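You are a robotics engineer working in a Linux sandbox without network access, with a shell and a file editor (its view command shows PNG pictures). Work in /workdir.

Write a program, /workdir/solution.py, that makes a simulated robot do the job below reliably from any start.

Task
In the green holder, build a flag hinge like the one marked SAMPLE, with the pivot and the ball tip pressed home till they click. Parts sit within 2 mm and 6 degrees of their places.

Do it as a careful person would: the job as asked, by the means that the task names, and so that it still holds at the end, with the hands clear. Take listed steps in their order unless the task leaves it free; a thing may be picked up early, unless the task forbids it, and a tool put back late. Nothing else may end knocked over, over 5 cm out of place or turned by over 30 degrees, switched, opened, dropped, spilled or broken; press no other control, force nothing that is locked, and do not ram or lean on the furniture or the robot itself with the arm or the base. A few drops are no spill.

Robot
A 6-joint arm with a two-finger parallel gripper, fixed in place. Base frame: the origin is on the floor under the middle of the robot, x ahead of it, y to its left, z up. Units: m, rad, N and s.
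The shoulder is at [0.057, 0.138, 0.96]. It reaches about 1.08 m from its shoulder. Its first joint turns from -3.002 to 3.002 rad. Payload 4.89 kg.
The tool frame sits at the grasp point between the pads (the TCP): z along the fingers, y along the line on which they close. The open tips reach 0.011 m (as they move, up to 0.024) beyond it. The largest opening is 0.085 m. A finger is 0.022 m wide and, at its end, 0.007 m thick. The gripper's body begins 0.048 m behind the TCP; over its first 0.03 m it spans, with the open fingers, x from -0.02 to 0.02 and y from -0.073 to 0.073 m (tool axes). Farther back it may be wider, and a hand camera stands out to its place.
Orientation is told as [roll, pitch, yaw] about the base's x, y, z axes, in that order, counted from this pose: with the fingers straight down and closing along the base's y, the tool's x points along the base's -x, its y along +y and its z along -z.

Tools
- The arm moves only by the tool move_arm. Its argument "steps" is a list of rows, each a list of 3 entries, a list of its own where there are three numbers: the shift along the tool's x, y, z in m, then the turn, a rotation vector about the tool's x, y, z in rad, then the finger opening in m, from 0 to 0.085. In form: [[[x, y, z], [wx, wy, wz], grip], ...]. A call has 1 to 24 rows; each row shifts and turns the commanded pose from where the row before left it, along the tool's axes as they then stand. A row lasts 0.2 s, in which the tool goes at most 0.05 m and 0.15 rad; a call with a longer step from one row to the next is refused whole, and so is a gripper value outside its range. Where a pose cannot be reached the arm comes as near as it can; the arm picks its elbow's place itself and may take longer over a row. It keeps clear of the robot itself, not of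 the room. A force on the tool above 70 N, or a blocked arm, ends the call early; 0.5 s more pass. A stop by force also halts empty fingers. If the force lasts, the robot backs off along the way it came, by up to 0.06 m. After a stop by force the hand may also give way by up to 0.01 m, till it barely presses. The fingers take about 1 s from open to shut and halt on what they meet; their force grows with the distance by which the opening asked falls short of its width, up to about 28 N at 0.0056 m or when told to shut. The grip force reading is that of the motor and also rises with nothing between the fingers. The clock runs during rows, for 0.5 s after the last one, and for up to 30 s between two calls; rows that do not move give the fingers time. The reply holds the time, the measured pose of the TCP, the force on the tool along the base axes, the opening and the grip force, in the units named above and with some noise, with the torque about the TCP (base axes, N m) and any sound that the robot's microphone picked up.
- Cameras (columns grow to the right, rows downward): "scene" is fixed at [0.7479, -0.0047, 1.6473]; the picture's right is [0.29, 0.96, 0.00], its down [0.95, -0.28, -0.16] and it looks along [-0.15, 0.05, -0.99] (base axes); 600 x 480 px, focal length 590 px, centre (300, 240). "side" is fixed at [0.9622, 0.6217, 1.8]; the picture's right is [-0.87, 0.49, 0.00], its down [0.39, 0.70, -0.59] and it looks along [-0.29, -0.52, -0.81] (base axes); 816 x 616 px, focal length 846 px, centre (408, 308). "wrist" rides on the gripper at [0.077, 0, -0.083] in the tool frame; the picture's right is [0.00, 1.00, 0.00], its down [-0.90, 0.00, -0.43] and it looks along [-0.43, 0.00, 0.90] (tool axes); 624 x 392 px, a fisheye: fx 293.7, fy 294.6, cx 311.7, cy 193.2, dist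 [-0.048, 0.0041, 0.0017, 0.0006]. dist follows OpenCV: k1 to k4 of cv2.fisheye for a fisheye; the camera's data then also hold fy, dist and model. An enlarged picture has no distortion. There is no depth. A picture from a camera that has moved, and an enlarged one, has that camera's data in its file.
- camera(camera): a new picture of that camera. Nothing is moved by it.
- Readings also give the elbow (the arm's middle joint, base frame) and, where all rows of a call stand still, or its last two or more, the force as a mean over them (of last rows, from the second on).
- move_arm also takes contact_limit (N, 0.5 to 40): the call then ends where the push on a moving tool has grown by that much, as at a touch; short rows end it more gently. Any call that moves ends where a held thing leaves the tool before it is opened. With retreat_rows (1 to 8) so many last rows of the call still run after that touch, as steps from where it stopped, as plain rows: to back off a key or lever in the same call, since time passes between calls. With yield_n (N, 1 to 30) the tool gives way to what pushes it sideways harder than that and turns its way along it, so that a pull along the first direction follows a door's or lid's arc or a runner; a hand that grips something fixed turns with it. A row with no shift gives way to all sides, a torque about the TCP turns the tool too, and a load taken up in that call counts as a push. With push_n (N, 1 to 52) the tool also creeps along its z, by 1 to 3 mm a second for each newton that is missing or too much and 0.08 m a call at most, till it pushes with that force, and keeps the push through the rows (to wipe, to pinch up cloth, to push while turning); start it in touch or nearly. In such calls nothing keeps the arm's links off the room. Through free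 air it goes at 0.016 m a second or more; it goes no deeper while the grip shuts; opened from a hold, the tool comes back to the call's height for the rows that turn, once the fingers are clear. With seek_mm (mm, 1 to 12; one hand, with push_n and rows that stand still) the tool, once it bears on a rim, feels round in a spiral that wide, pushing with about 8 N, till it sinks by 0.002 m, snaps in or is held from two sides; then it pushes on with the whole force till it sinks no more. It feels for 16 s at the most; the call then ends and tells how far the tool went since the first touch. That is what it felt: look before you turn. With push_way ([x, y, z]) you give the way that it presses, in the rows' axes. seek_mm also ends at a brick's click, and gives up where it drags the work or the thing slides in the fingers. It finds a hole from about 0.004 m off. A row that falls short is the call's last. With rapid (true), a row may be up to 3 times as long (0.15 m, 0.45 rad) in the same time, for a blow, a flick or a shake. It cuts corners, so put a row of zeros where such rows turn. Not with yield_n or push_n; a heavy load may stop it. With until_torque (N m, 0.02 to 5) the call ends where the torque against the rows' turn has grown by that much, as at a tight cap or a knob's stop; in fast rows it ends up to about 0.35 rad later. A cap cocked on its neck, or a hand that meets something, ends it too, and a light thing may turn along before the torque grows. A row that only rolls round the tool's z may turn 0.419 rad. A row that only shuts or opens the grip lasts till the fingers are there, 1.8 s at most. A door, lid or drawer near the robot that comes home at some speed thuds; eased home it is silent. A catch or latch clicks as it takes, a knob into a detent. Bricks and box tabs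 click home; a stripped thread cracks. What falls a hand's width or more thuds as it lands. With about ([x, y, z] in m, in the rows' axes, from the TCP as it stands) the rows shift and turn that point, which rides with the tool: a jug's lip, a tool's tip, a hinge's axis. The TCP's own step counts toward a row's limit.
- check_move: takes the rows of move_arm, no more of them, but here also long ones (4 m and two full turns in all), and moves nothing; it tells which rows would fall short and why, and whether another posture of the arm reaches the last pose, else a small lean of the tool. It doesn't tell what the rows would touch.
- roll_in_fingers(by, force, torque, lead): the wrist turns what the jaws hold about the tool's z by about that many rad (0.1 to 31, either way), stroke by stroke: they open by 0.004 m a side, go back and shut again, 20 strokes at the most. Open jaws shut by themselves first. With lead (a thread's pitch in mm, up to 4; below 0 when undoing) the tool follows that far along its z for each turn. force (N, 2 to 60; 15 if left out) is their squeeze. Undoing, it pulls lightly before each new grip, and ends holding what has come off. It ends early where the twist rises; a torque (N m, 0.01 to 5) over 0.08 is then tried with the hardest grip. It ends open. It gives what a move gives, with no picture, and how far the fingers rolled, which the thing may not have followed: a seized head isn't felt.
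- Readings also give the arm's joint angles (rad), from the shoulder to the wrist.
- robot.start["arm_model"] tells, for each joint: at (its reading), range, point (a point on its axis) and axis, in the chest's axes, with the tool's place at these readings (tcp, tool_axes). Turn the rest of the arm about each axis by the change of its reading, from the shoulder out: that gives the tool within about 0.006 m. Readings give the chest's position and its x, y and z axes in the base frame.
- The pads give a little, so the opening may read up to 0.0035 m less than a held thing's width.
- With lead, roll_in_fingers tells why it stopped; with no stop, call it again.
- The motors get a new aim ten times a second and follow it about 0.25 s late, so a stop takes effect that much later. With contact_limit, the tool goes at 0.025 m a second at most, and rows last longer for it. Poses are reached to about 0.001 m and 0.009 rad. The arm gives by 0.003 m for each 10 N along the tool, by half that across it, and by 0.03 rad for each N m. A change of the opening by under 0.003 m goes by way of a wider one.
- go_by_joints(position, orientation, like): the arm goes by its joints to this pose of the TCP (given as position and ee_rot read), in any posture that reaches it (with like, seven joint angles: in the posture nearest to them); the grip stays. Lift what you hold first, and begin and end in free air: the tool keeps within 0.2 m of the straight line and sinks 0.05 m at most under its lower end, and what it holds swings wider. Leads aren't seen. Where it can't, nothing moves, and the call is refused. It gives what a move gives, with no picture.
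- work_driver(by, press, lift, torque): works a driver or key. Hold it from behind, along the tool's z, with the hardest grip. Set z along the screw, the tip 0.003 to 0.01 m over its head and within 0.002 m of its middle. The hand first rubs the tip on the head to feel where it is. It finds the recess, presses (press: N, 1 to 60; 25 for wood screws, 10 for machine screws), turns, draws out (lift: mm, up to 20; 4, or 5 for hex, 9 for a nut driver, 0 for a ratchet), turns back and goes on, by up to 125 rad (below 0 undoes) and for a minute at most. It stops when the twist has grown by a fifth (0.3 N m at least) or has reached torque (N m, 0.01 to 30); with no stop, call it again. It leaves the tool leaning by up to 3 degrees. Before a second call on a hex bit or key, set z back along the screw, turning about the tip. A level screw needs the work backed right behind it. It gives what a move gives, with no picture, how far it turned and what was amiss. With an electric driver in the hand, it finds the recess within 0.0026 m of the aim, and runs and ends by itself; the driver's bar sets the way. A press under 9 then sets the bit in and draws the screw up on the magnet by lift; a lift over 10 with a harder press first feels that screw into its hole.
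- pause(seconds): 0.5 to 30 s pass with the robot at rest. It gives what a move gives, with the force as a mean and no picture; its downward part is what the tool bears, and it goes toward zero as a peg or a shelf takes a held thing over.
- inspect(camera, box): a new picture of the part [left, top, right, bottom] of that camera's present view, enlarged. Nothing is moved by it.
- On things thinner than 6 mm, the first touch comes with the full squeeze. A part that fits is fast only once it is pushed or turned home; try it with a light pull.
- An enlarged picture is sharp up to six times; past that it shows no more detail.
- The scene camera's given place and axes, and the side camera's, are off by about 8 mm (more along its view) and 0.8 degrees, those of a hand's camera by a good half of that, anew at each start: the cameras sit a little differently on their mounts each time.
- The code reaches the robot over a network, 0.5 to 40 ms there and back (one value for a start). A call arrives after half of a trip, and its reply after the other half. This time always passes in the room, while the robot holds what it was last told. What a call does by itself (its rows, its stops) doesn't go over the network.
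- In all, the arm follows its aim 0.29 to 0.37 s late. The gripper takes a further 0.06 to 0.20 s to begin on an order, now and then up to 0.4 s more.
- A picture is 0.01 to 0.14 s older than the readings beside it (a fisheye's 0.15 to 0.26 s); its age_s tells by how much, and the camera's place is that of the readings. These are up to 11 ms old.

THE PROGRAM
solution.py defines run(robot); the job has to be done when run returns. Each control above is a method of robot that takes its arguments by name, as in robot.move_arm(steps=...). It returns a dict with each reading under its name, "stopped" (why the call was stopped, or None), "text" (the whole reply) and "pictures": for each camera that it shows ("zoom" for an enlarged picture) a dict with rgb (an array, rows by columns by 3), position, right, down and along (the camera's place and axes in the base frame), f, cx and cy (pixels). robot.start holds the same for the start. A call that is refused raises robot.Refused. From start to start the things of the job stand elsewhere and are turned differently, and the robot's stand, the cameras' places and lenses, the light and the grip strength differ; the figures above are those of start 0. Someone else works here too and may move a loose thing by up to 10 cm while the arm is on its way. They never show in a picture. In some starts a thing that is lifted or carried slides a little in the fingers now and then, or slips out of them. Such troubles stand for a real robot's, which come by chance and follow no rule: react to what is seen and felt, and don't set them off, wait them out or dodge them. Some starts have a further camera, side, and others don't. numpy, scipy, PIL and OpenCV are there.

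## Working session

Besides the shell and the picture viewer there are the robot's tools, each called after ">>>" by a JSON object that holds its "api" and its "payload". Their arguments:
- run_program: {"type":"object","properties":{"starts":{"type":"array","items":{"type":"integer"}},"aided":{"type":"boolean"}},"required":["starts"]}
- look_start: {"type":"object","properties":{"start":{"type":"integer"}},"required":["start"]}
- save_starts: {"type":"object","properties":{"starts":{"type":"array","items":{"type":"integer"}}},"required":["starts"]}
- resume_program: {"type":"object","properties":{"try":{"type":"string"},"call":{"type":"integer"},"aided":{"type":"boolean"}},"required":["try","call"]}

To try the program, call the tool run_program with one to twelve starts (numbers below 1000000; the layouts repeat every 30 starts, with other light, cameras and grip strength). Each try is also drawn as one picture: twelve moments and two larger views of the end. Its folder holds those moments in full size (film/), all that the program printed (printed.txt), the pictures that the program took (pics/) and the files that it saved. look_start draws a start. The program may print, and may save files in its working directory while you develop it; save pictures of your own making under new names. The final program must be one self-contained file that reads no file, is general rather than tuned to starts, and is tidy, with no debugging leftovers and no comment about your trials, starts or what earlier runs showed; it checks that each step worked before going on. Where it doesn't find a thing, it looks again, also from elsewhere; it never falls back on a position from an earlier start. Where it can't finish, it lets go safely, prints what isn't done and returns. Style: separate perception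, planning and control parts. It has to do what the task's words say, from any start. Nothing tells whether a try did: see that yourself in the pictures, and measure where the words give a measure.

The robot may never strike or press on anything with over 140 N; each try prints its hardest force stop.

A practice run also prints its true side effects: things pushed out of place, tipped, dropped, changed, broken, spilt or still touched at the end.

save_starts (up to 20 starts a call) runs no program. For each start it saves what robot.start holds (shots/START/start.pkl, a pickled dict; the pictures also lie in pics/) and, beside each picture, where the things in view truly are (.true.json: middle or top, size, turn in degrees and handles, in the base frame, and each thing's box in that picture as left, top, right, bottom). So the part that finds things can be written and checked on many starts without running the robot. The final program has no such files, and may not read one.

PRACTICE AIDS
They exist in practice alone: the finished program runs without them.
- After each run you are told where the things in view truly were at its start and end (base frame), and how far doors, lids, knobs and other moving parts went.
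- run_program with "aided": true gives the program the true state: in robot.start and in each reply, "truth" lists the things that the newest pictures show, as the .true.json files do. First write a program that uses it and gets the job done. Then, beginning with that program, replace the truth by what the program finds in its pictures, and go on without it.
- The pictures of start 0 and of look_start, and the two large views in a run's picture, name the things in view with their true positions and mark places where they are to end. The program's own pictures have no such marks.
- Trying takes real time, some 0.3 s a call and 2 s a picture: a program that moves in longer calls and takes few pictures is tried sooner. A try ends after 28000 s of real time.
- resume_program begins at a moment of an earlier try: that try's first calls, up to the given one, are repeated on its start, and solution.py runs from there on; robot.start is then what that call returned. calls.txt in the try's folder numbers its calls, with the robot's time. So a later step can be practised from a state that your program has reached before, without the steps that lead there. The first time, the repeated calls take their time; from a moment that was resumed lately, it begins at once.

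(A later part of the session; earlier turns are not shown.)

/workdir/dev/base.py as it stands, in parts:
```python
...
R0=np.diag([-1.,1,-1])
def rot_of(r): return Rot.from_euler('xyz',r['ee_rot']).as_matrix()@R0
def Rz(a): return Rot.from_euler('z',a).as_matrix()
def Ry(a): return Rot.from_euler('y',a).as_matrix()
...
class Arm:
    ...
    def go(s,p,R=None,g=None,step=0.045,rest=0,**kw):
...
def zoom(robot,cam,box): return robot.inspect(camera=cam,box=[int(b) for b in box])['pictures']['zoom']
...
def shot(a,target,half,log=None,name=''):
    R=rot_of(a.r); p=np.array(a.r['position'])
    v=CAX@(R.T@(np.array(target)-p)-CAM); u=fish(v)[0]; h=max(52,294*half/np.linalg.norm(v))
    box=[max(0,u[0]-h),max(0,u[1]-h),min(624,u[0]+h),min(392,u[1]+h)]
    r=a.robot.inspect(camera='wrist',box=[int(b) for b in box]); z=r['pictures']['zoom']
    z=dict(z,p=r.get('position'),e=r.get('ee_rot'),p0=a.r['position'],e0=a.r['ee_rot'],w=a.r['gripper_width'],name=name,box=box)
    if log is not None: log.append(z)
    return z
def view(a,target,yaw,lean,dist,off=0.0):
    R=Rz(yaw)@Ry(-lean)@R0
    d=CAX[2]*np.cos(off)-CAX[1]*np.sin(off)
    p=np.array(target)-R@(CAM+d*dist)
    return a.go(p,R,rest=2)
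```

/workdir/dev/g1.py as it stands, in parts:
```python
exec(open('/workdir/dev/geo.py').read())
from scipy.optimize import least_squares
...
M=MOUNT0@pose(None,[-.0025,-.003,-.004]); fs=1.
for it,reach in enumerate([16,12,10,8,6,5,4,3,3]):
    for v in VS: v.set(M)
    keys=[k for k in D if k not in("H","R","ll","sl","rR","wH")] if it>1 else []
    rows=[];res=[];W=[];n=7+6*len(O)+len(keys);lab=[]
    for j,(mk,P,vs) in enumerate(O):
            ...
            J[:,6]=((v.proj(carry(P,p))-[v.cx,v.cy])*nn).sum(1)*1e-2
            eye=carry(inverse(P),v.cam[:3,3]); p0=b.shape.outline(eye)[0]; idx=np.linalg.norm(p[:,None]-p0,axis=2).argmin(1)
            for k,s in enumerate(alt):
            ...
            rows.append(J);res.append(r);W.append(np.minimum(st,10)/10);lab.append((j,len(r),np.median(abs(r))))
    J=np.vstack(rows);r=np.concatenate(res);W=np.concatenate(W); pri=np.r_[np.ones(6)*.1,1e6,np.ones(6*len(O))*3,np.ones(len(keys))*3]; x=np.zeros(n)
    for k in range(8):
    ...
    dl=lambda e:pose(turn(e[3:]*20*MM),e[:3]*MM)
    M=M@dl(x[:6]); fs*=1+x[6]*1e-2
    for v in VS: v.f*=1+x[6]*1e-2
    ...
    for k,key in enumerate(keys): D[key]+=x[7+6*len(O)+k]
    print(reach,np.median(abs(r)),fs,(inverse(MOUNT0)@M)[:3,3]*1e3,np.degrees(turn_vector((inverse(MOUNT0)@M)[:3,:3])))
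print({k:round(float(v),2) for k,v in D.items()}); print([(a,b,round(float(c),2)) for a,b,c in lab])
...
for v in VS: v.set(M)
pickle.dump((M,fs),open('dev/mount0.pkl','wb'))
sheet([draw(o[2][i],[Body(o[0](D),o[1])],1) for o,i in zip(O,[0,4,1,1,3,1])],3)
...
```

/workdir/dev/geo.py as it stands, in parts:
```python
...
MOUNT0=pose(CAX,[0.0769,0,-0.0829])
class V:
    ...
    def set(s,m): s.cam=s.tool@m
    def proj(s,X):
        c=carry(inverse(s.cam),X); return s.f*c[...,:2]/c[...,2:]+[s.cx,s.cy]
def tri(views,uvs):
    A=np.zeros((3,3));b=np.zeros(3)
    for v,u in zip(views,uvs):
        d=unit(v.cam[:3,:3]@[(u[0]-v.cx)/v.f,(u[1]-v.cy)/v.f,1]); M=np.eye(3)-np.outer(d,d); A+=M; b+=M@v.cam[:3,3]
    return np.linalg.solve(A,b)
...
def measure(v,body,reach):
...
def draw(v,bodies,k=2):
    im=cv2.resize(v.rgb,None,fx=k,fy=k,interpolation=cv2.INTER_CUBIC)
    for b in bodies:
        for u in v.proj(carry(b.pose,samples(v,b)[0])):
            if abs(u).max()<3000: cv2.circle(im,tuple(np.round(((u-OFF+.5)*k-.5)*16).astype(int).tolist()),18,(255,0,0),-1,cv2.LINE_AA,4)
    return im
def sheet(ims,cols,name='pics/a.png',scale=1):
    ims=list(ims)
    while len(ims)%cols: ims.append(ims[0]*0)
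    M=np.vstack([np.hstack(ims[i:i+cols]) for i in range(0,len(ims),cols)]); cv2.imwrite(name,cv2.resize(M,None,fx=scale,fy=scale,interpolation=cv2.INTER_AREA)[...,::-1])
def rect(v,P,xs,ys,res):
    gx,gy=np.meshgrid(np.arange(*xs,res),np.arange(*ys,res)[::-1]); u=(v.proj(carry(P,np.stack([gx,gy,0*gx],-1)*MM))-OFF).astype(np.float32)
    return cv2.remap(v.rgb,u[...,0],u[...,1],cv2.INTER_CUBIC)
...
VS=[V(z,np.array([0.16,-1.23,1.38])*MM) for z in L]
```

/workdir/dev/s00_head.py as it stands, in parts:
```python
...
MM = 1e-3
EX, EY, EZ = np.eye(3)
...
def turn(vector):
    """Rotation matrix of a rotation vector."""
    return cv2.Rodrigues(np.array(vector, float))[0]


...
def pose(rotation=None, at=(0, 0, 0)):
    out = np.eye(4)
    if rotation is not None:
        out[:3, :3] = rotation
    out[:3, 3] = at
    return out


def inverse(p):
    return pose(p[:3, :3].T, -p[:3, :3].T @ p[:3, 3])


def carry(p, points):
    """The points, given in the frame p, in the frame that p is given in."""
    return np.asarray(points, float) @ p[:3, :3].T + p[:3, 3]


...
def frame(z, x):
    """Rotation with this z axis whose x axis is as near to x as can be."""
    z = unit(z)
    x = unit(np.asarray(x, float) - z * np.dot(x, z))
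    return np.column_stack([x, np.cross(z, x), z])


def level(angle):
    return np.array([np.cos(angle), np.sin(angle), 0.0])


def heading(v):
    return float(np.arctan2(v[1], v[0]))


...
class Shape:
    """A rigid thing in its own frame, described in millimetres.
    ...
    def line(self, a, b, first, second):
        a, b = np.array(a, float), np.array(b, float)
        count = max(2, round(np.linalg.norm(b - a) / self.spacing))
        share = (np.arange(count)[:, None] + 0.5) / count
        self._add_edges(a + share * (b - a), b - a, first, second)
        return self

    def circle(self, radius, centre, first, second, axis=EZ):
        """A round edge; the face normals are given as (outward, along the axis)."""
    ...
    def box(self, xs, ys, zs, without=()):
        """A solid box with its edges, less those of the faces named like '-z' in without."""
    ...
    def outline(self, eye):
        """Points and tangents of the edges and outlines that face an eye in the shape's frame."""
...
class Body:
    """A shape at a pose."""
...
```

View /workdir/pics/a.png

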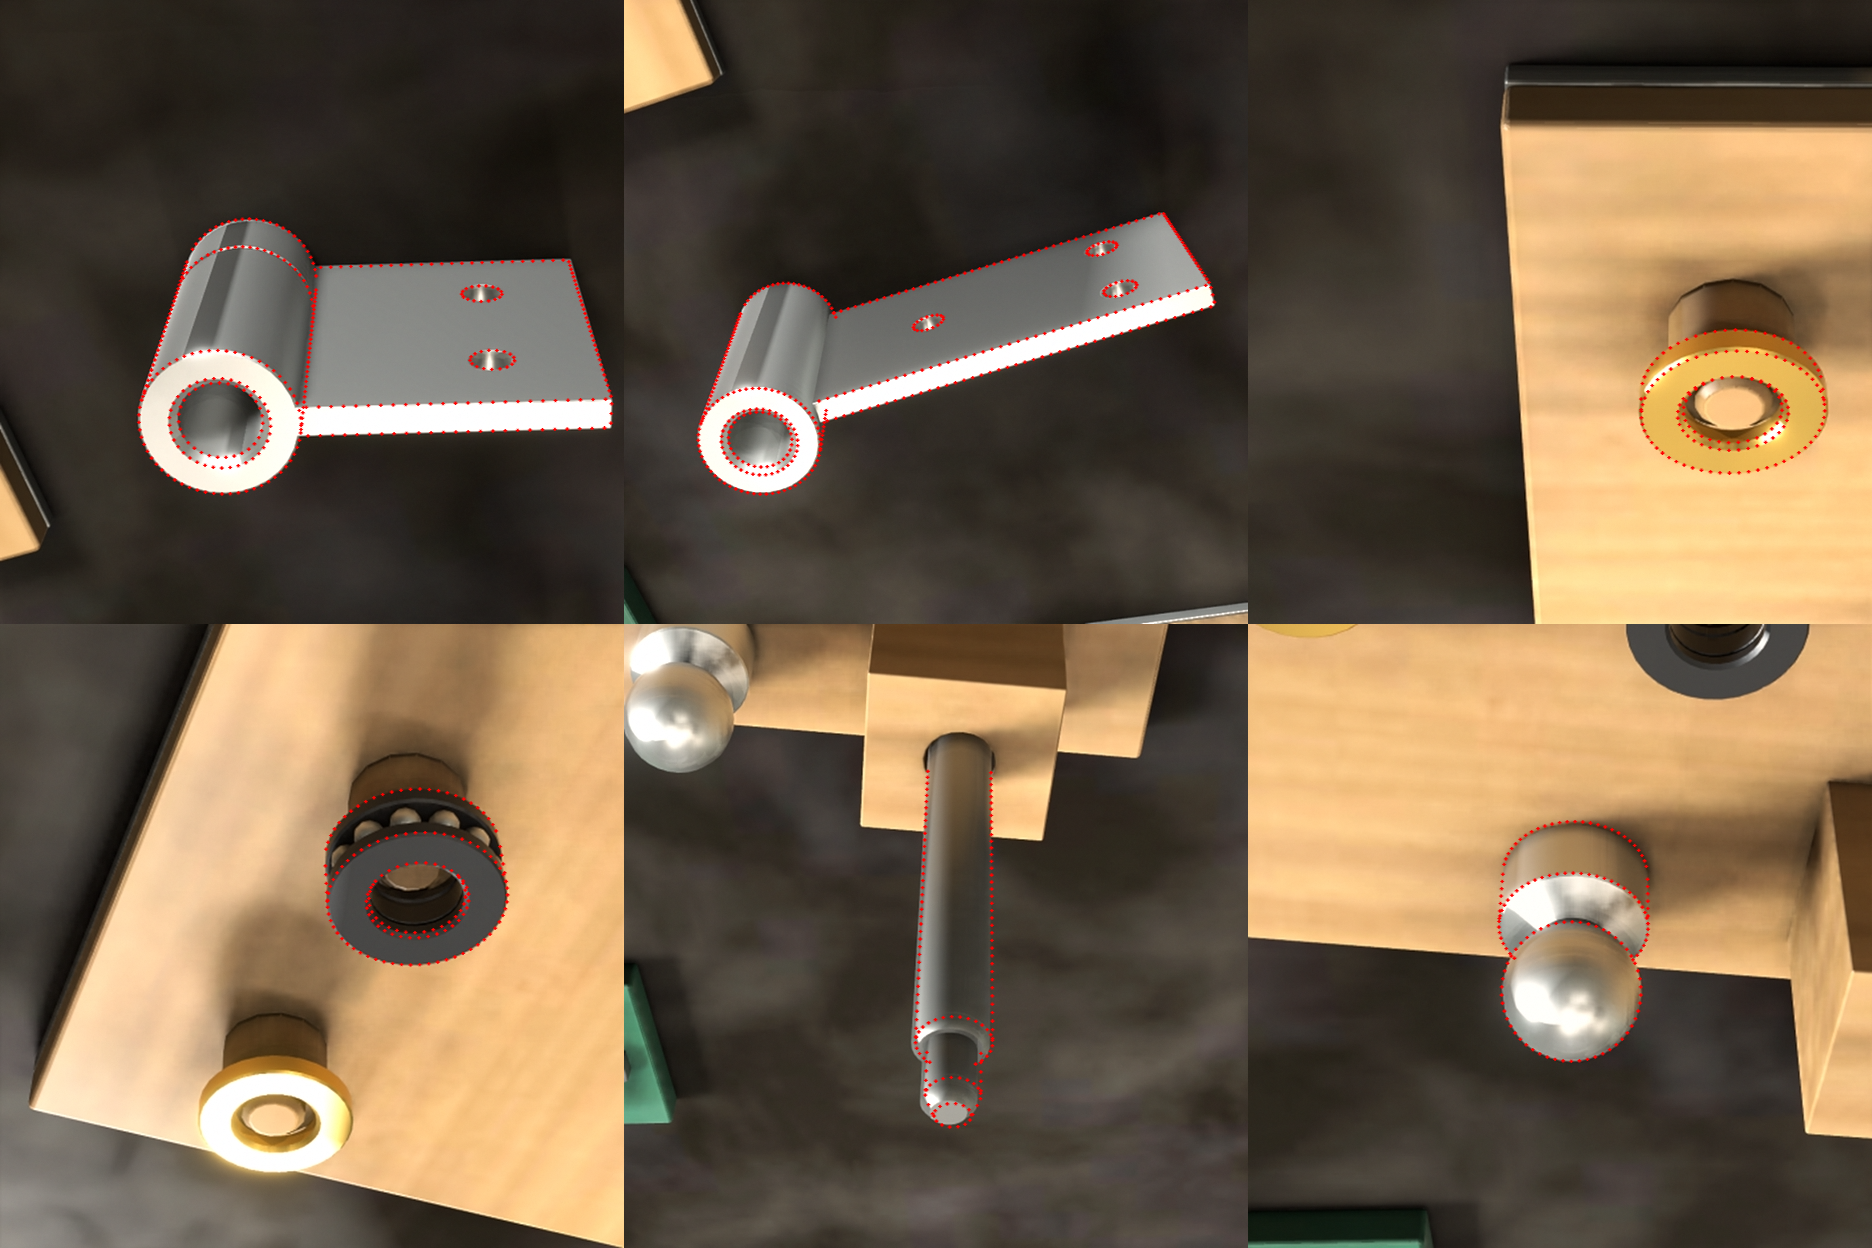

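```bash
cd /workdir; python3 - <<'EOF'
s=open('dev/g1.py').read()
s=s.replace('[16,12,10,8,6,5,4,3,3]','[16,12,10,8,8,8,6,6,6,6,5,5,5,4,4,4,3,3,3]').replace(',"rR","wH"',',"wH"')
s=s.replace('n=7+6*len(O)+len(keys)','n=7+6*len(O)+len(keys)+3').replace('np.ones(len(keys))*3]','np.ones(len(keys))*3,np.ones(3)*PB]')
s=s.replace("            eye=carry","            for k in range(3):\n                v.cam[:3,:3]=turn(np.eye(3)[k]*1e-6)@v.cam[:3,:3]; J[:,n-3+k]=(f()-r)*1e3; v.set(M)\n            eye=carry")
s=s.replace("    M=M@dl(x[:6]);","    BR=BR+x[-3:]\n    for v in VS: c=v.tool@MOUNT0; c[:3,:3]=turn(x[-3:]*1e-3)@c[:3,:3]; v.tool=c@inverse(MOUNT0)\n    M=M@dl(x[:6]);")
s=s.replace("fs=1.\n","fs=1.;BR=np.zeros(3);import sys;PB=float(sys.argv[1])\n").replace("    print(reach,","    if it%6==0: print(BR,reach,")
open('dev/g2.py','w').write(s)
EOF
python3 dev/g2.py 1e6 | cut -c1-700; python3 dev/g2.py 0.01| cut -c1-700
```

```text
[ 0.  0. -0.] 16 3.7516081854700762 1.0000001703882846 [-3.317 -2.185 -4.431] [0.393 0.445 0.457]
[ 0.001  0.    -0.   ] 6 0.7435322552919642 1.0000004571636107 [-3.266 -2.707 -2.761] [0.286 0.479 0.595]
[ 0.001  0.    -0.001] 5 0.6657185405492587 1.0000005328315416 [-3.23  -2.738 -2.791] [0.277 0.472 0.656]
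[ 0.001  0.    -0.001] 3 0.6043002307415113 1.0000005770124132 [-3.297 -2.894 -2.892] [0.228 0.501 0.767]
{'R': 10.0, 'c': 6.23, 'b': 5.22, 'cd': 0.85, 'H': 46.0, 'sl': 48.0, 's0': 0.32, 's1': 46.07, 't': 1.99, 'll': 78.0, 'l0': 4.13, 'l1': 41.43, 'sx': 34.3, 'sz0': 12.17, 'sz1': 34.1, 'hr': 2.87, 'lx0': 30.19, 'lx1': 64.39, 'lz': 22.82, 'lz0': 12.8, 'lz1': 32.82, 'seam': 11.54, 'wR': 9.67, 'wc': 5.84, 'wb': 5.22, 'wcd': 0.54, 'wH': 3.0, 'rR': 9.99, 'rc': 5.67, 'rb': 5.39, 'rH': 7.4, 'pR': 4.93, 'ps': 93.15, 'pr': 3.44, 'pt': 2.28, 'pc': 3.13, 'bR': 9.98, 'bh': 10.22, 'br': 8.97, 'bz': 21.96}
[(0, 371, 0.77), (0, 363, 0.54), (0, 254, 0.23), (0, 362, 0.48), (0, 354, 1.39), (1, 428, 0.55), (1, 383, 0.85), (1, 295, 0.31), (1, 345, 1.08), (1, 392, 0.26), (2, 146, 0.98), (2, 149, 0.47), (2, 127, 0.17), (2, 150, 0.77), (2, 149, 0.27), (3, 37, 1.59), (3, 149, 0.43), (3, 136, 0.78), (3, 133, 1.57), (3, 156, 0.22), (4, 134, 0.26), (4, 131, 0.54), (4, 138, 0.28), (4, 120, 1.05), (4, 119, 1.46), (5, 128, 0.91), (5, 136, 0.32), (5, 113, 0.51), (5, 129, 0.92)]
[724.839 -73.068 749.726] [-0.004 -0.004  1.   ] 163.47526070323016
[778.664   8.    750.56 ] [-0.06   0.     0.998] 178.5518433012922
[698.288 145.66  770.184] [-0.001  0.002  1.   ] -0.0028263770964938677
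[700.533 191.777 770.459] [ 0.024 -0.001  1.   ] -0.00039978327633861786
[749.781 204.187 760.535] [-0.006  0.001  1.   ] 0.0006818136243647953
[748.943 157.862 759.71 ] [-0.001 -0.008  1.   ] 0.007034415914398842
0 [ 0.002 -0.004] 0.77 | 0 [ 0.046 -0.016] 0.44 | 0 [0.    0.004] 0.23 | 0 [-0.165 -0.081] 0.45 | 0 [0.112 0.284] 0.56 | 
1 [-0.034 -0.039] 0.39 | 1 [-0.137  0.056] 0.75 | 1 [-0.029 -0.041] 0.28 | 1 [0.322 0.056] 0.79 | 1 [-0.092  0.006] 0.27 | 
2 [ 0.013 -0.153] 0.44 | 2 [ 0.077 -0.005] 0.38 | 2 [0.002 0.006] 0.16 | 2 [0.092 0.064] 0.35 | 2 [-0.018  0.006] 0.2 | 
3 [-0.049 -0.119] 1.81 | 3 [-0.014 -0.001] 0.38 | 3 [0.06 0.1 ] 0.55 | 3 [-0.325 -0.111] 0.72 | 3 [ 0.009 -0.001] 0.23 | 
4 [-0.03   0.013] 0.21 | 4 [ 0.03  -0.019] 0.38 | 4 [-0.01   0.047] 0.24 | 4 [-0.141 -0.001] 1.21 | 4 [ 0.035 -0.176] 1.57 | 
5 [ 0.049 -0.145] 0.67 | 5 [ 0.027 -0.004] 0.29 | 5 [-0.001  0.029] 0.47 | 5 [-0.011  0.157] 0.61 | 
[1.557 0.966 0.12 ] 16 3.7516081854700762 1.0000001350985015 [-3.372 -2.324 -4.321] [0.371 0.461 0.389]
[3.294 1.16  0.022] 6 0.6822640001774063 1.0000002783345823 [-3.403 -2.548 -2.617] [0.339 0.517 0.25 ]
[3.285 1.513 0.171] 5 0.5784927010536207 1.0000002641288448 [-3.389 -2.547 -2.675] [0.338 0.513 0.33 ]
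[3.482 1.92  0.446] 3 0.4937389642000402 1.0000002922535 [-3.367 -2.597 -2.916] [0.326 0.502 0.436]
{'R': 10.0, 'c': 6.23, 'b': 5.24, 'cd': 1.11, 'H': 46.0, 'sl': 48.0, 's0': -0.22, 's1': 46.34, 't': 2.0, 'll': 78.0, 'l0': 4.13, 'l1': 41.82, 'sx': 34.01, 'sz0': 12.75, 'sz1': 34.57, 'hr': 2.89, 'lx0': 30.23, 'lx1': 64.41, 'lz': 22.89, 'lz0': 12.82, 'lz1': 32.91, 'seam': 10.97, 'wR': 9.69, 'wc': 5.84, 'wb': 5.23, 'wcd': 0.66, 'wH': 3.0, 'rR': 10.0, 'rc': 5.75, 'rb': 5.23, 'rH': 7.38, 'pR': 4.93, 'ps': 93.28, 'pr': 3.49, 'pt': 2.32, 'pc': 1.31, 'bR': 9.99, 'bh': 10.23, 'br': 8.97, 'bz': 21.89}
[(0, 334, 0.41), (0, 337, 0.56), (0, 225, 0.44), (0, 258, 1.13), (0, 337, 0.57), (1, 396, 0.39), (1, 365, 0.34), (1, 263, 0.44), (1, 323, 0.86), (1, 363, 0.29), (2, 150, 0.34), (2, 146, 0.29), (2, 126, 0.18), (2, 148, 0.7), (2, 148, 0.46), (3, 36, 1.79), (3, 151, 0.7), (3, 134, 0.22), (3, 101, 1.29), (3, 159, 0.31), (4, 138, 0.2), (4, 123, 0.73), (4, 141, 0.22), (4, 123, 1.77), (4, 135, 1.29), (5, 131, 0.51), (5, 135, 0.38), (5, 114, 0.59), (5, 132, 0.54)]
[724.52  -72.302 749.675] [-0.003 -0.006  1.   ] 163.88905576021037
[778.324   9.032 750.116] [-0.057 -0.004  0.998] 178.9272026188078
[697.933 146.28  769.984] [ 0.002 -0.008  1.   ] -0.009697110678934705
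[700.173 192.595 770.243] [ 0.028 -0.01   1.   ] 0.006221154764886363
[749.125 205.191 760.056] [-0.001 -0.004  1.   ] -0.00011945621735578729
[748.472 158.574 759.432] [ 0.    -0.014  1.   ] 0.005509641214496321
0 [ 0.002 -0.003] 0.43 | 0 [ 0.01  -0.131] 0.63 | 0 [ 0.064 -0.054] 0.31 | 0 [-0.117 -0.37 ] 1.23 | 0 [0.06 0.04] 0.42 | 
1 [-0.052 -0.04 ] 0.32 | 1 [-0.093  0.019] 0.32 | 1 [-0.103 -0.096] 0.28 | 1 [0.26  0.113] 0.73 | 1 [-0.225  0.054] 0.22 | 
2 [-0.008  0.018] 0.26 | 2 [-0.017 -0.012] 0.25 | 2 [ 0.004 -0.008] 0.17 | 2 [ 0.136 -0.021] 0.29 | 2 [0.011 0.047] 0.35 | 
3 [0.095 0.072] 1.55 | 3 [-0.056 -0.017] 0.48 | 3 [-0.013  0.025] 0.14 | 3 [-0.153 -0.089] 1.49 | 3 [0.013 0.022] 0.26 | 
4 [-0.     0.039] 0.19 | 4 [ 0.031 -0.013] 0.67 | 4 [-0.015  0.019] 0.26 | 4 [-0.26  -0.145] 1.36 | 4 [ 0.135 -0.155] 0.94 | 
5 [ 0.01  -0.045] 0.53 | 5 [-0.016 -0.004] 0.36 | 5 [ 0.069 -0.025] 0.5 | 5 [0.024 0.008] 0.57 | 
```

```bash
cd /workdir; cat > dev/g3.py <<'EOF'
exec(open('/workdir/dev/geo.py').read())
M,fs=pickle.load(open('dev/mount0.pkl','rb'))
for v in VS: v.set(M)
ims=[]
for i,z in [(2,.758),(2,.772),(3,.772),(4,.772),(3,.758),(4,.758)]:
    im=rect(VS[i],pose(turn(EZ*-np.pi/2),[.85,.06,z]),(-55,75),(-32,32),1/7).copy()
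    for x in range(-50,75,10): cv2.line(im,((x+55)*7,0),((x+55)*7,12),(255,0,0)); cv2.putText(im,str(x),((x+55)*7-8,26),0,.4,(255,255,0))
    for y in range(-30,32,10): cv2.line(im,(0,(32-y)*7),(12,(32-y)*7),(255,0,0)); cv2.putText(im,str(y),(14,(32-y)*7+4),0,.4,(255,255,0))
    ims.append(im)
sheet(ims,2)
EOF
python3 dev/g3.py
```

```text
(no output)
```

View /workdir/pics/a.png

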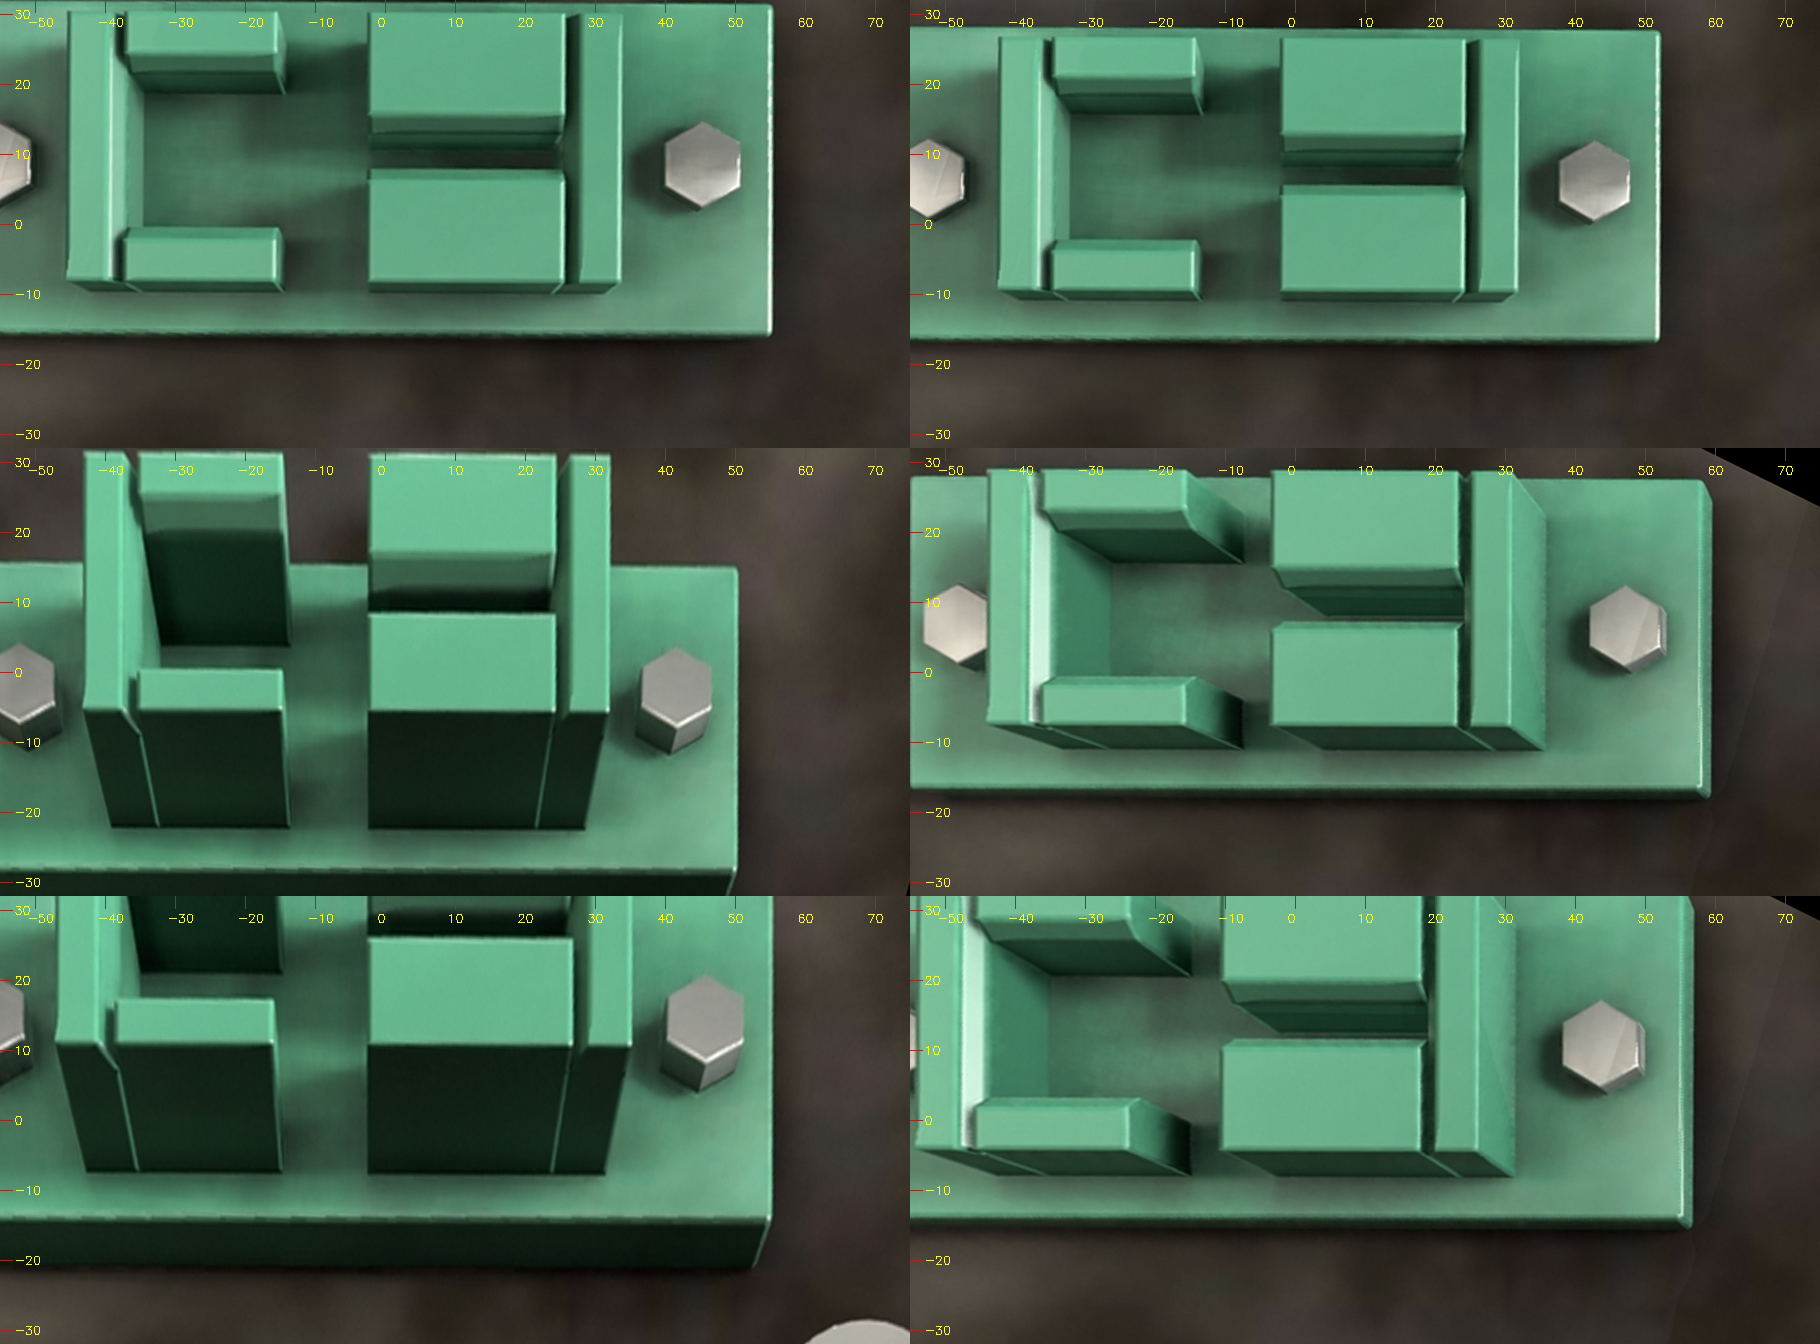

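```bash
cd /workdir; cat > dev/g4.py <<'EOF'
exec(open('/workdir/dev/geo.py').read())
M,fs=pickle.load(open('dev/mount0.pkl','rb'))
for v in VS: v.set(M)
def bundle(D,O,reaches,fixed=()):
  for it,reach in enumerate(reaches):
    keys=[k for k in D if k not in fixed] if it>0 else []
    nv=sum(len(o[2]) for o in O); rows=[];res=[];W=[];n=6*len(O)+len(keys)+2*nv;iv=0
    for j,(mk,P,vs) in enumerate(O):
        b=Body(mk(D),P); alt=[]
        for k in keys: d=dict(D); d[k]+=1e-3; alt.append(mk(d))
        for v in vs:
            iv+=1
            p,u,nn,st,off=measure(v,b,reach)
            if not len(p): continue
            f=lambda P_=P,p_=p:((v.proj(carry(P_,p_))-u)*nn).sum(1)
            r=f(); J=np.zeros((len(r),n)); J[:,n-2*iv:n-2*iv+2]=nn
            for k in range(6):
                e=np.zeros(6);e[k]=1e-6; dl=pose(turn(e[3:]*20),e[:3]); J[:,6*j+k]=(f(P@dl)-r)*1e3
            eye=carry(inverse(P),v.cam[:3,3]); p0=b.shape.outline(eye)[0]; idx=np.linalg.norm(p[:,None]-p0,axis=2).argmin(1)
            for k,s in enumerate(alt):
                p1=s.outline(eye)[0]
                if p1.shape==p0.shape: J[:,6*len(O)+k]=(f(P,p1[idx])-r)*1e3
            rows.append(J);res.append(r);W.append(np.minimum(st,10)/10)
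    J=np.vstack(rows);r=np.concatenate(res);W=np.concatenate(W); pri=np.r_[np.ones(6*len(O))*3,np.ones(len(keys))*3,np.ones(2*nv)*20]; x=np.zeros(n)
    for k in range(8):
        w=W/(1+((r+J@x)/(reach/4))**2)**2; x=-np.linalg.solve(J.T@(J*w[:,None])+np.diag(pri),J.T@(w*r))
    dl=lambda e:pose(turn(e[3:]*20*MM),e[:3]*MM)
    for j in range(len(O)): O[j][1]=O[j][1]@dl(x[6*j:6+6*j])
    for k,key in enumerate(keys): D[key]+=x[6*len(O)+k]
  print(np.median(abs(r)),{k:round(float(v),2) for k,v in D.items()})
  for o in O: print(o[1][:3,3]*1e3,o[1][:3,2],np.degrees(heading(o[1][:3,0])))
def holder(d):
    s=Shape('h',2); h=d['h']; w=d['w']
    s.box((19-d['bl'],19+d['bl']),(-d['bw'],d['bw']),(-d['bt'],0))
    for k in(-1,1):
        s.box((-d['px'],d['px']),sorted((k*d['pt'],k*w)),(0,h),['-z'])
        s.box((d['s0'],d['s1']),sorted((k*d['st'],k*w)),(0,h),['-z'])
        s.box(sorted((19+k*d['e0'],19+k*d['e1'])),(-w,w),(0,h),['-z'])
        s.line((-10,k*w,0),(10,k*w,0),k*EY,k*EY).line((22,k*w,0),(56,k*w,0),k*EY,k*EY).line((19+k*d['e1'],-w,0),(19+k*d['e1'],w,0),k*EX,k*EX)
        s.line((-10,k*d['pb'],0),(10,k*d['pb'],0),-k*EY,-k*EY)
        c=[np.array([19+k*d['bx'],0,d['bh']])+d['br']*level(np.pi/6+i*np.pi/3) for i in range(7)]
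        for i in range(6): s.line(c[i],c[i+1],EZ,EZ)
    return s
D=dict(h=18,w=18,bl=58,bw=23,bt=10,px=10.3,pt=12.3,s0=22,s1=48.3,st=4.3,e0=31.3,e1=37,pb=10.4,bx=48.5,bh=4,br=6)
O=[[holder,pose(turn(EZ*-np.pi/2),[.858,.0835,.76]),VS[:5]]]
bundle(D,O,[12,10,8,8,6,6,5,5,4,4,3,3],['bt'])
ims=[draw(VS[i],[Body(holder(D),O[0][1])],1) for i in(0,3)]
def board(d):
    s=Shape('b',3).box((-d['a'],d['a']),(-d['b'],d['b']),(0,d['t'])).box((d['x0'],d['x1']),(d['y0'],d['y1']),(10,d['h']))
    for x in(-46,0,46): s.circle(10 if x==0 else 9.7,(x,d['ry'],23 if x else 27.5),(0,1),(0,1))
    return s
D=dict(a=70,b=50,t=10,x0=-50,x1=-20,y0=11,y1=41,h=45,ry=-22)
O=[[board,pose(turn(EZ*np.radians(-98)),[.718,.173,.75]),VS[15:20]+VS[20:25]]]
bundle(D,O,[14,12,10,8,8,6,6,5,5,4,4,3,3],['t'])
ims+=[draw(VS[i],[Body(board(D),O[0][1])],1) for i in(16,)]
def peg(d):
    s=Shape('b',3).box((-d['a'],d['a']),(-d['b'],d['b']),(0,10)); s.circle(d['r'],(d['x'],d['y'],36),(0,1),(0,1)).circle(4.3,(d['x'],d['y'],10),(1,0),(1,0)); return s
D=dict(a=62,b=50,x=35,y=26,r=3.5)
O=[[peg,pose(turn(EZ*np.radians(-90)),[.82,-.105,.75]),VS[40:45]]]
bundle(D,O,[14,12,10,8,8,6,6,5,5,4,4,3,3],['t'])
ims+=[draw(VS[i],[Body(peg(D),O[0][1])],1) for i in(43,)]
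from scipy.optimize import least_squares
v=VS[46]
print('sample',[tri([VS[46],VS[45],VS[47]],u) for u in [[(278,497),(180,480),(255,480)]]])
ims+=[VS[45].rgb,VS[47].rgb]
sheet(ims,3)
EOF
python3 dev/g4.py
```

```text
0.6889118552207951 {'h': 16.29, 'w': 18.0, 'bl': 60.78, 'bw': 23.78, 'bt': 10.0, 'px': 10.23, 'pt': 12.38, 's0': 22.31, 's1': 48.42, 'st': 4.35, 'e0': 31.51, 'e1': 36.98, 'pb': 10.73, 'bx': 50.16, 'bh': 3.97, 'br': 6.12}
[859.931  84.459 757.912] [-0.001 -0.002  1.   ] -90.14549187829083
0.6709525287151337 {'a': 70.02, 'b': 50.02, 't': 10.0, 'x0': -50.15, 'x1': -20.3, 'y0': 12.1, 'y1': 41.97, 'h': 45.62, 'ry': -22.25}
[717.774 172.94  749.395] [-0.002  0.     1.   ] -98.07447327564788
0.34692005813122545 {'a': 61.97, 'b': 50.0, 'x': 34.88, 'y': 23.88, 'r': 4.35}
[ 820.008 -105.335  749.669] [-0.    -0.002  1.   ] -90.18881339746676
sample [array([ 0.97 , -0.051,  0.908])]
```

View /workdir/pics/a.png

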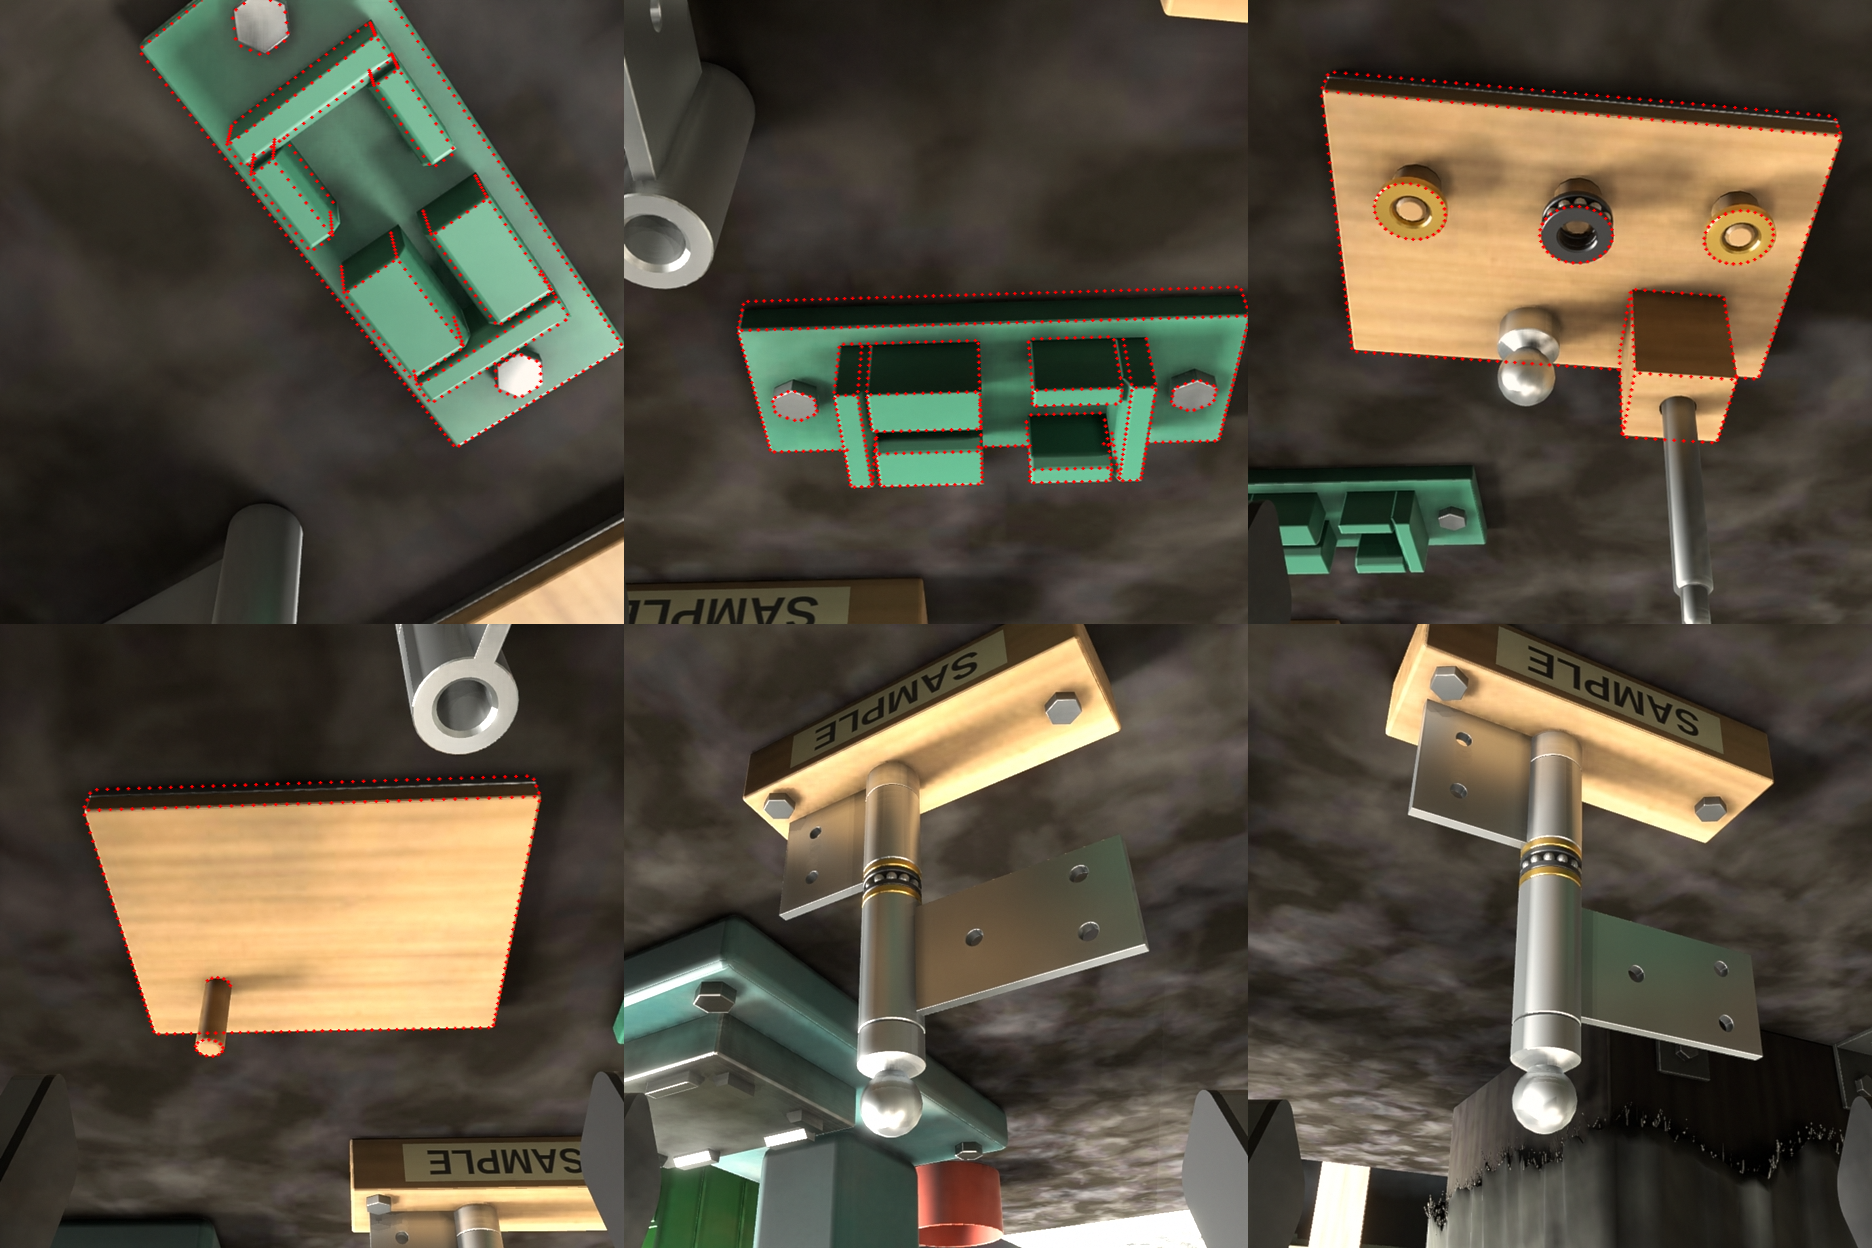

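```bash
cd /workdir; cat dev/base.py > solution.py; cat >> solution.py <<'EOF'
def run(robot):
    a=Arm(robot); log=[]
    s=robot.start['pictures']['scene']
    def sc(name,half=0.17):
        c=np.array(a.r['position'])-rot_of(a.r)[:,2]*0.1-s['position']; d=c@s['along']; u=300+s['f']*(c@s['right'])/d; v=240+s['f']*(c@s['down'])/d; h=s['f']*half/d
        z=zoom(robot,'scene',(max(0,u-h),max(0,v-h),min(600,u+h),min(480,v+h))); log.append(dict(z,p0=a.r['position'],e0=a.r['ee_rot'],w=a.r['gripper_width'],name=name))
    a.go([0.72,0.05,1.0],R0)
    R=Ry(-np.pi/2)@R0
    a.go([0.74,0.02,1.0],R,rest=2); print(a.r['text']); sc('xup')
    a.go(a.p,g=0.03,rest=6); sc('xup30'); a.go(a.p,g=0.004,rest=6); sc('xup4')
    a.go(a.p,R@Rz(np.pi/2),rest=2); print(a.r['position'],a.r['ee_rot']); sc('yup')
    a.go(a.p,R@Rz(np.pi),g=0.02,rest=2); print(a.r['position'],a.r['ee_rot']); sc('xdown')
    a.go(a.p,R@Rz(np.pi/2),rest=2); sc('yup20',0.06)
    a.go(a.p,R,rest=2)
    a.go([0.8,0.05,0.95],R0,g=0.085)
    for k in range(3):
        view(a,[0.86,0.065,0.77],0.3*k,0.1,0.18)
        for i in range(4):
            z=shot(a,[0.86,0.065,0.77],0.04,log,'rep'); print(z['position'],z['along'],z['right'],a.r['position'],a.r['ee_rot'],a.r['joint angles'])
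            a.r=robot.pause(seconds=0.5)
    print(a.r['text'])
    print(robot.check_move(steps=[[[-0.3,0,0],[0,0,0],0.08]]))
    pickle.dump(log,open('geo1.pkl','wb'))
EOF
```

```text
(no output)
```

>>> {"api": "run_program", "payload": {"starts": [0]}}

```text
start 0: the program ran to its end; ended at 44 s after 43 calls; force stops 0; side effects: none; picture: runs/005_start0/film.png
truly, at the start (base frame, m): short hinge wing middle [0.706, -0.068, 0.773], turned 164.0 degrees; brass washer middle [0.702, 0.222, 0.771], turned -98.0 degrees; black ball race middle [0.696, 0.176, 0.774], turned -98.0 degrees; brass washer middle [0.689, 0.131, 0.771], turned -98.0 degrees; long hinge wing middle [0.743, 0.009, 0.772], turned 179.0 degrees; stepped pivot middle [0.749, 0.204, 0.812], turned -98.0 degrees; ball tip middle [0.749, 0.158, 0.775], turned 85.0 degrees; parts board middle [0.718, 0.173, 0.772], turned -98.0 degrees
truly, at the end (base frame, m): short hinge wing middle [0.706, -0.068, 0.773], turned 164.0 degrees; brass washer middle [0.702, 0.222, 0.771], turned -98.0 degrees; black ball race middle [0.696, 0.176, 0.774], turned -98.0 degrees; brass washer middle [0.689, 0.131, 0.771], turned -98.0 degrees; long hinge wing middle [0.743, 0.009, 0.772], turned 179.0 degrees; stepped pivot middle [0.749, 0.204, 0.812], turned -98.0 degrees; ball tip middle [0.749, 0.158, 0.775], turned 85.0 degrees; parts board middle [0.82, -0.105, 0.768], turned -90.0 degrees; parts board middle [0.718, 0.173, 0.772], turned -98.0 degrees
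19] [ 0.5127 -0.0721 -0.8556] [ 2.000e-04  9.965e-01 -8.380e-02] [0.85, 0.0511, 0.8455] [-0.084, -0.093, 0.007] [-0.082, 0.815, 0.0, 1.222, 2.136, 1.646, -0.089]
[0.7659 0.0561 0.9219] [ 0.5127 -0.072  -0.8556] [ 2.000e-04  9.965e-01 -8.380e-02] [0.85, 0.0511, 0.8455] [-0.084, -0.093, 0.007] [-0.082, 0.815, 0.0, 1.222, 2.136, 1.646, -0.089]
[0.7709 0.0301 0.9244] [ 0.4901  0.0855 -0.8675] [-0.2976  0.9517 -0.0744] [0.8514, 0.0504, 0.8463] [-0.074, -0.072, 0.309] [-0.094, 0.815, 0.0, 1.215, 2.126, 1.611, -0.401]
[0.7709 0.0301 0.9244] [ 0.4902  0.0853 -0.8674] [-0.2973  0.9518 -0.0744] [0.8514, 0.0504, 0.8463] [-0.074, -0.072, 0.307] [-0.094, 0.815, 0.0, 1.215, 2.126, 1.611, -0.401]
[0.7709 0.0301 0.9244] [ 0.4902  0.0853 -0.8674] [-0.2973  0.9518 -0.0744] [0.8514, 0.0504, 0.8463] [-0.074, -0.072, 0.307] [-0.094, 0.815, 0.0, 1.215, 2.126, 1.611, -0.401]
[0.7709 0.0301 0.9244] [ 0.4902  0.0853 -0.8674] [-0.2973  0.9518 -0.0744] [0.8514, 0.0504, 0.8463] [-0.074, -0.072, 0.307] [-0.094, 0.815, 0.0, 1.215, 2.126, 1.611, -0.401]
[0.7823 0.0051 0.926 ] [ 0.4278  0.2246 -0.8755] [-0.563   0.824  -0.0638] [0.8521, 0.0481, 0.8462] [-0.063, -0.056, 0.604] [-0.105, 0.817, 0.0, 1.206, 2.108, 1.583, -0.707]
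[0.7822 0.0052 0.926 ] [ 0.4279  0.2244 -0.8754] [-0.5627  0.8241 -0.0638] [0.8521, 0.0482, 0.8463] [-0.063, -0.056, 0.602] [-0.105, 0.817, 0.0, 1.206, 2.108, 1.583, -0.707]
[0.7822 0.0052 0.926 ] [ 0.4279  0.2244 -0.8754] [-0.5627  0.8241 -0.0638] [0.8521, 0.0482, 0.8463] [-0.063, -0.056, 0.602] [-0.105, 0.817, 0.0, 1.206, 2.108, 1.583, -0.707]
[0.7822 0.0052 0.926 ] [ 0.4279  0.2244 -0.8755] [-0.5627  0.8241 -0.0638] [0.8521, 0.0482, 0.8462] [-0.063, -0.056, 0.602] [-0.105, 0.817, 0.0, 1.206, 2.108, 1.583, -0.707]
clock: 44.4
position: [0.8521, 0.0482, 0.8463]
ee_rot: [-0.063, -0.056, 0.602]
force: [-0.7, -0.6, -1.0]
mean force: [-0.12, 0.1, 0.05]
torque: [0.0, -0.03, 0.02]
gripper_width: 0.0851
grip_force: 0.1
joint angles: [-0.105, 0.817, 0.0, 1.206, 2.108, 1.583, -0.707]
elbow: [0.3703, -0.0266, 1.2523]
chest position: [-0.0002, -0.0002, 0.9602]
chest axes: [[1.0, 0.0, 0.0], [0.0, 1.0, 0.0], [0.0, 0.0, 1.0]]
{'stopped': None, 'text': 'would fall short: row 1 (row 1: joint 3 at its end (1 is at the shoulder); short by 0.139 m and 0.0 rad; no clear posture reaches the last pose from here)', 'would fall short': 'row 1 (row 1: joint 3 at its end (1 is at the shoulder); short by 0.139 m and 0.0 rad; no clear posture reaches the last pose from here)', 'pictures': {}}
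```

```bash
cd /workdir; head -20 runs/005_start0/printed.txt | cut -c1-300; cat > dev/g5.py <<'EOF'
exec(open('/workdir/dev/geo.py').read())
L=pickle.load(open('runs/005_start0/geo1.pkl','rb'))
R0=np.diag([-1.,1,-1]); ims=[]
for z in L[:6]:
    v=V(z,0); v.cam=pose(frame(z['along'],z['right']),z['position']); T=pose(Rotation.from_euler('xyz',z['e0']).as_matrix()@R0,z['p0'])
    B=np.column_stack([EZ,EY,-EX]) if z['name'][0]=='x' else np.column_stack([EZ,EX,EY])
    k=2.2
    im=rect(v,T@pose(B),(-250,50),(-130,130),1/k).copy()
    for x in range(-250,50,25): cv2.line(im,(int((x+250)*k),0),(int((x+250)*k),999),(90,0,0)); cv2.putText(im,str(x),(int((x+250)*k)-8,26),0,.4,(255,255,0))
    for y in range(-125,130,25): cv2.line(im,(0,int((130-y)*k)),(999,int((130-y)*k)),(90,0,0)); cv2.putText(im,str(y),(14,int((130-y)*k)+4),0,.4,(255,255,0))
    ims.append((255*(im/255)**.6).astype(np.uint8))
sheet(ims,3)
EOF
python3 dev/g5.py
```

```text
clock: 5.3
position: [0.74, 0.0207, 1.0003]
ee_rot: [2.367, -1.567, -2.367]
force: [-0.1, -0.3, 0.0]
mean force: [-0.54, 0.21, 0.31]
torque: [-0.01, -0.02, -0.01]
gripper_width: 0.0855
grip_force: 0.1
joint angles: [-0.264, 0.752, 0.0, 2.058, 4.384, 1.309, 0.003]
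elbow: [0.3402, -0.0682, 1.269]
joints allow a turn about the tool's z of: [2.967, -2.967]
chest position: [-0.0002, -0.0002, 0.9602]
chest axes: [[1.0, 0.0, 0.0], [0.0, 1.0, 0.0], [0.0, 0.0, 1.0]]
[0.7402, 0.0207, 1.0007] [1.567, 0.0, -1.572]
[0.7399, 0.02, 1.0007] [1.463, 1.489, -1.681]
[0.7659 0.0562 0.9218] [ 0.5125 -0.0721 -0.8557] [ 1.000e-04  9.965e-01 -8.390e-02] [0.85, 0.0512, 0.8454] [-0.084, -0.093, 0.007] [-0.082, 0.815, 0.0, 1.222, 2.136, 1.646, -0.089]
[0.7659 0.0561 0.9219] [ 0.5127 -0.0721 -0.8555] [ 2.000e-04  9.965e-01 -8.380e-02] [0.85, 0.0511, 0.8455] [-0.084, -0.093, 0.007] [-0.082, 0.815, 0.0, 1.222, 2.136, 1.646, -0.089]
[0.7659 0.0561 0.9219] [ 0.5127 -0.0721 -0.8556] [ 2.000e-04  9.965e-01 -8.380e-02] [0.85, 0.0511, 0.8455] [-0.084, -0.093, 0.007] [-0.082, 0.815, 0.0, 1.222, 2.136, 1.646, -0.089]
[0.7659 0.0561 0.9219] [ 0.5127 -0.072  -0.8556] [ 2.000e-04  9.965e-01 -8.380e-02] [0.85, 0.0511, 0.8455] [-0.084, -0.093, 0.007] [-0.082, 0.815, 0.0, 1.222, 2.136, 1.646, -0.089]
[0.7709 0.0301 0.9244] [ 0.4901  0.0855 -0.8675] [-0.2976  0.9517 -0.0744] [0.8514, 0.0504, 0.8463] [-0.074, -0.072, 0.309] [-0.094, 0.815, 0.0, 1.215, 2.126, 1.611, -0.401]
```

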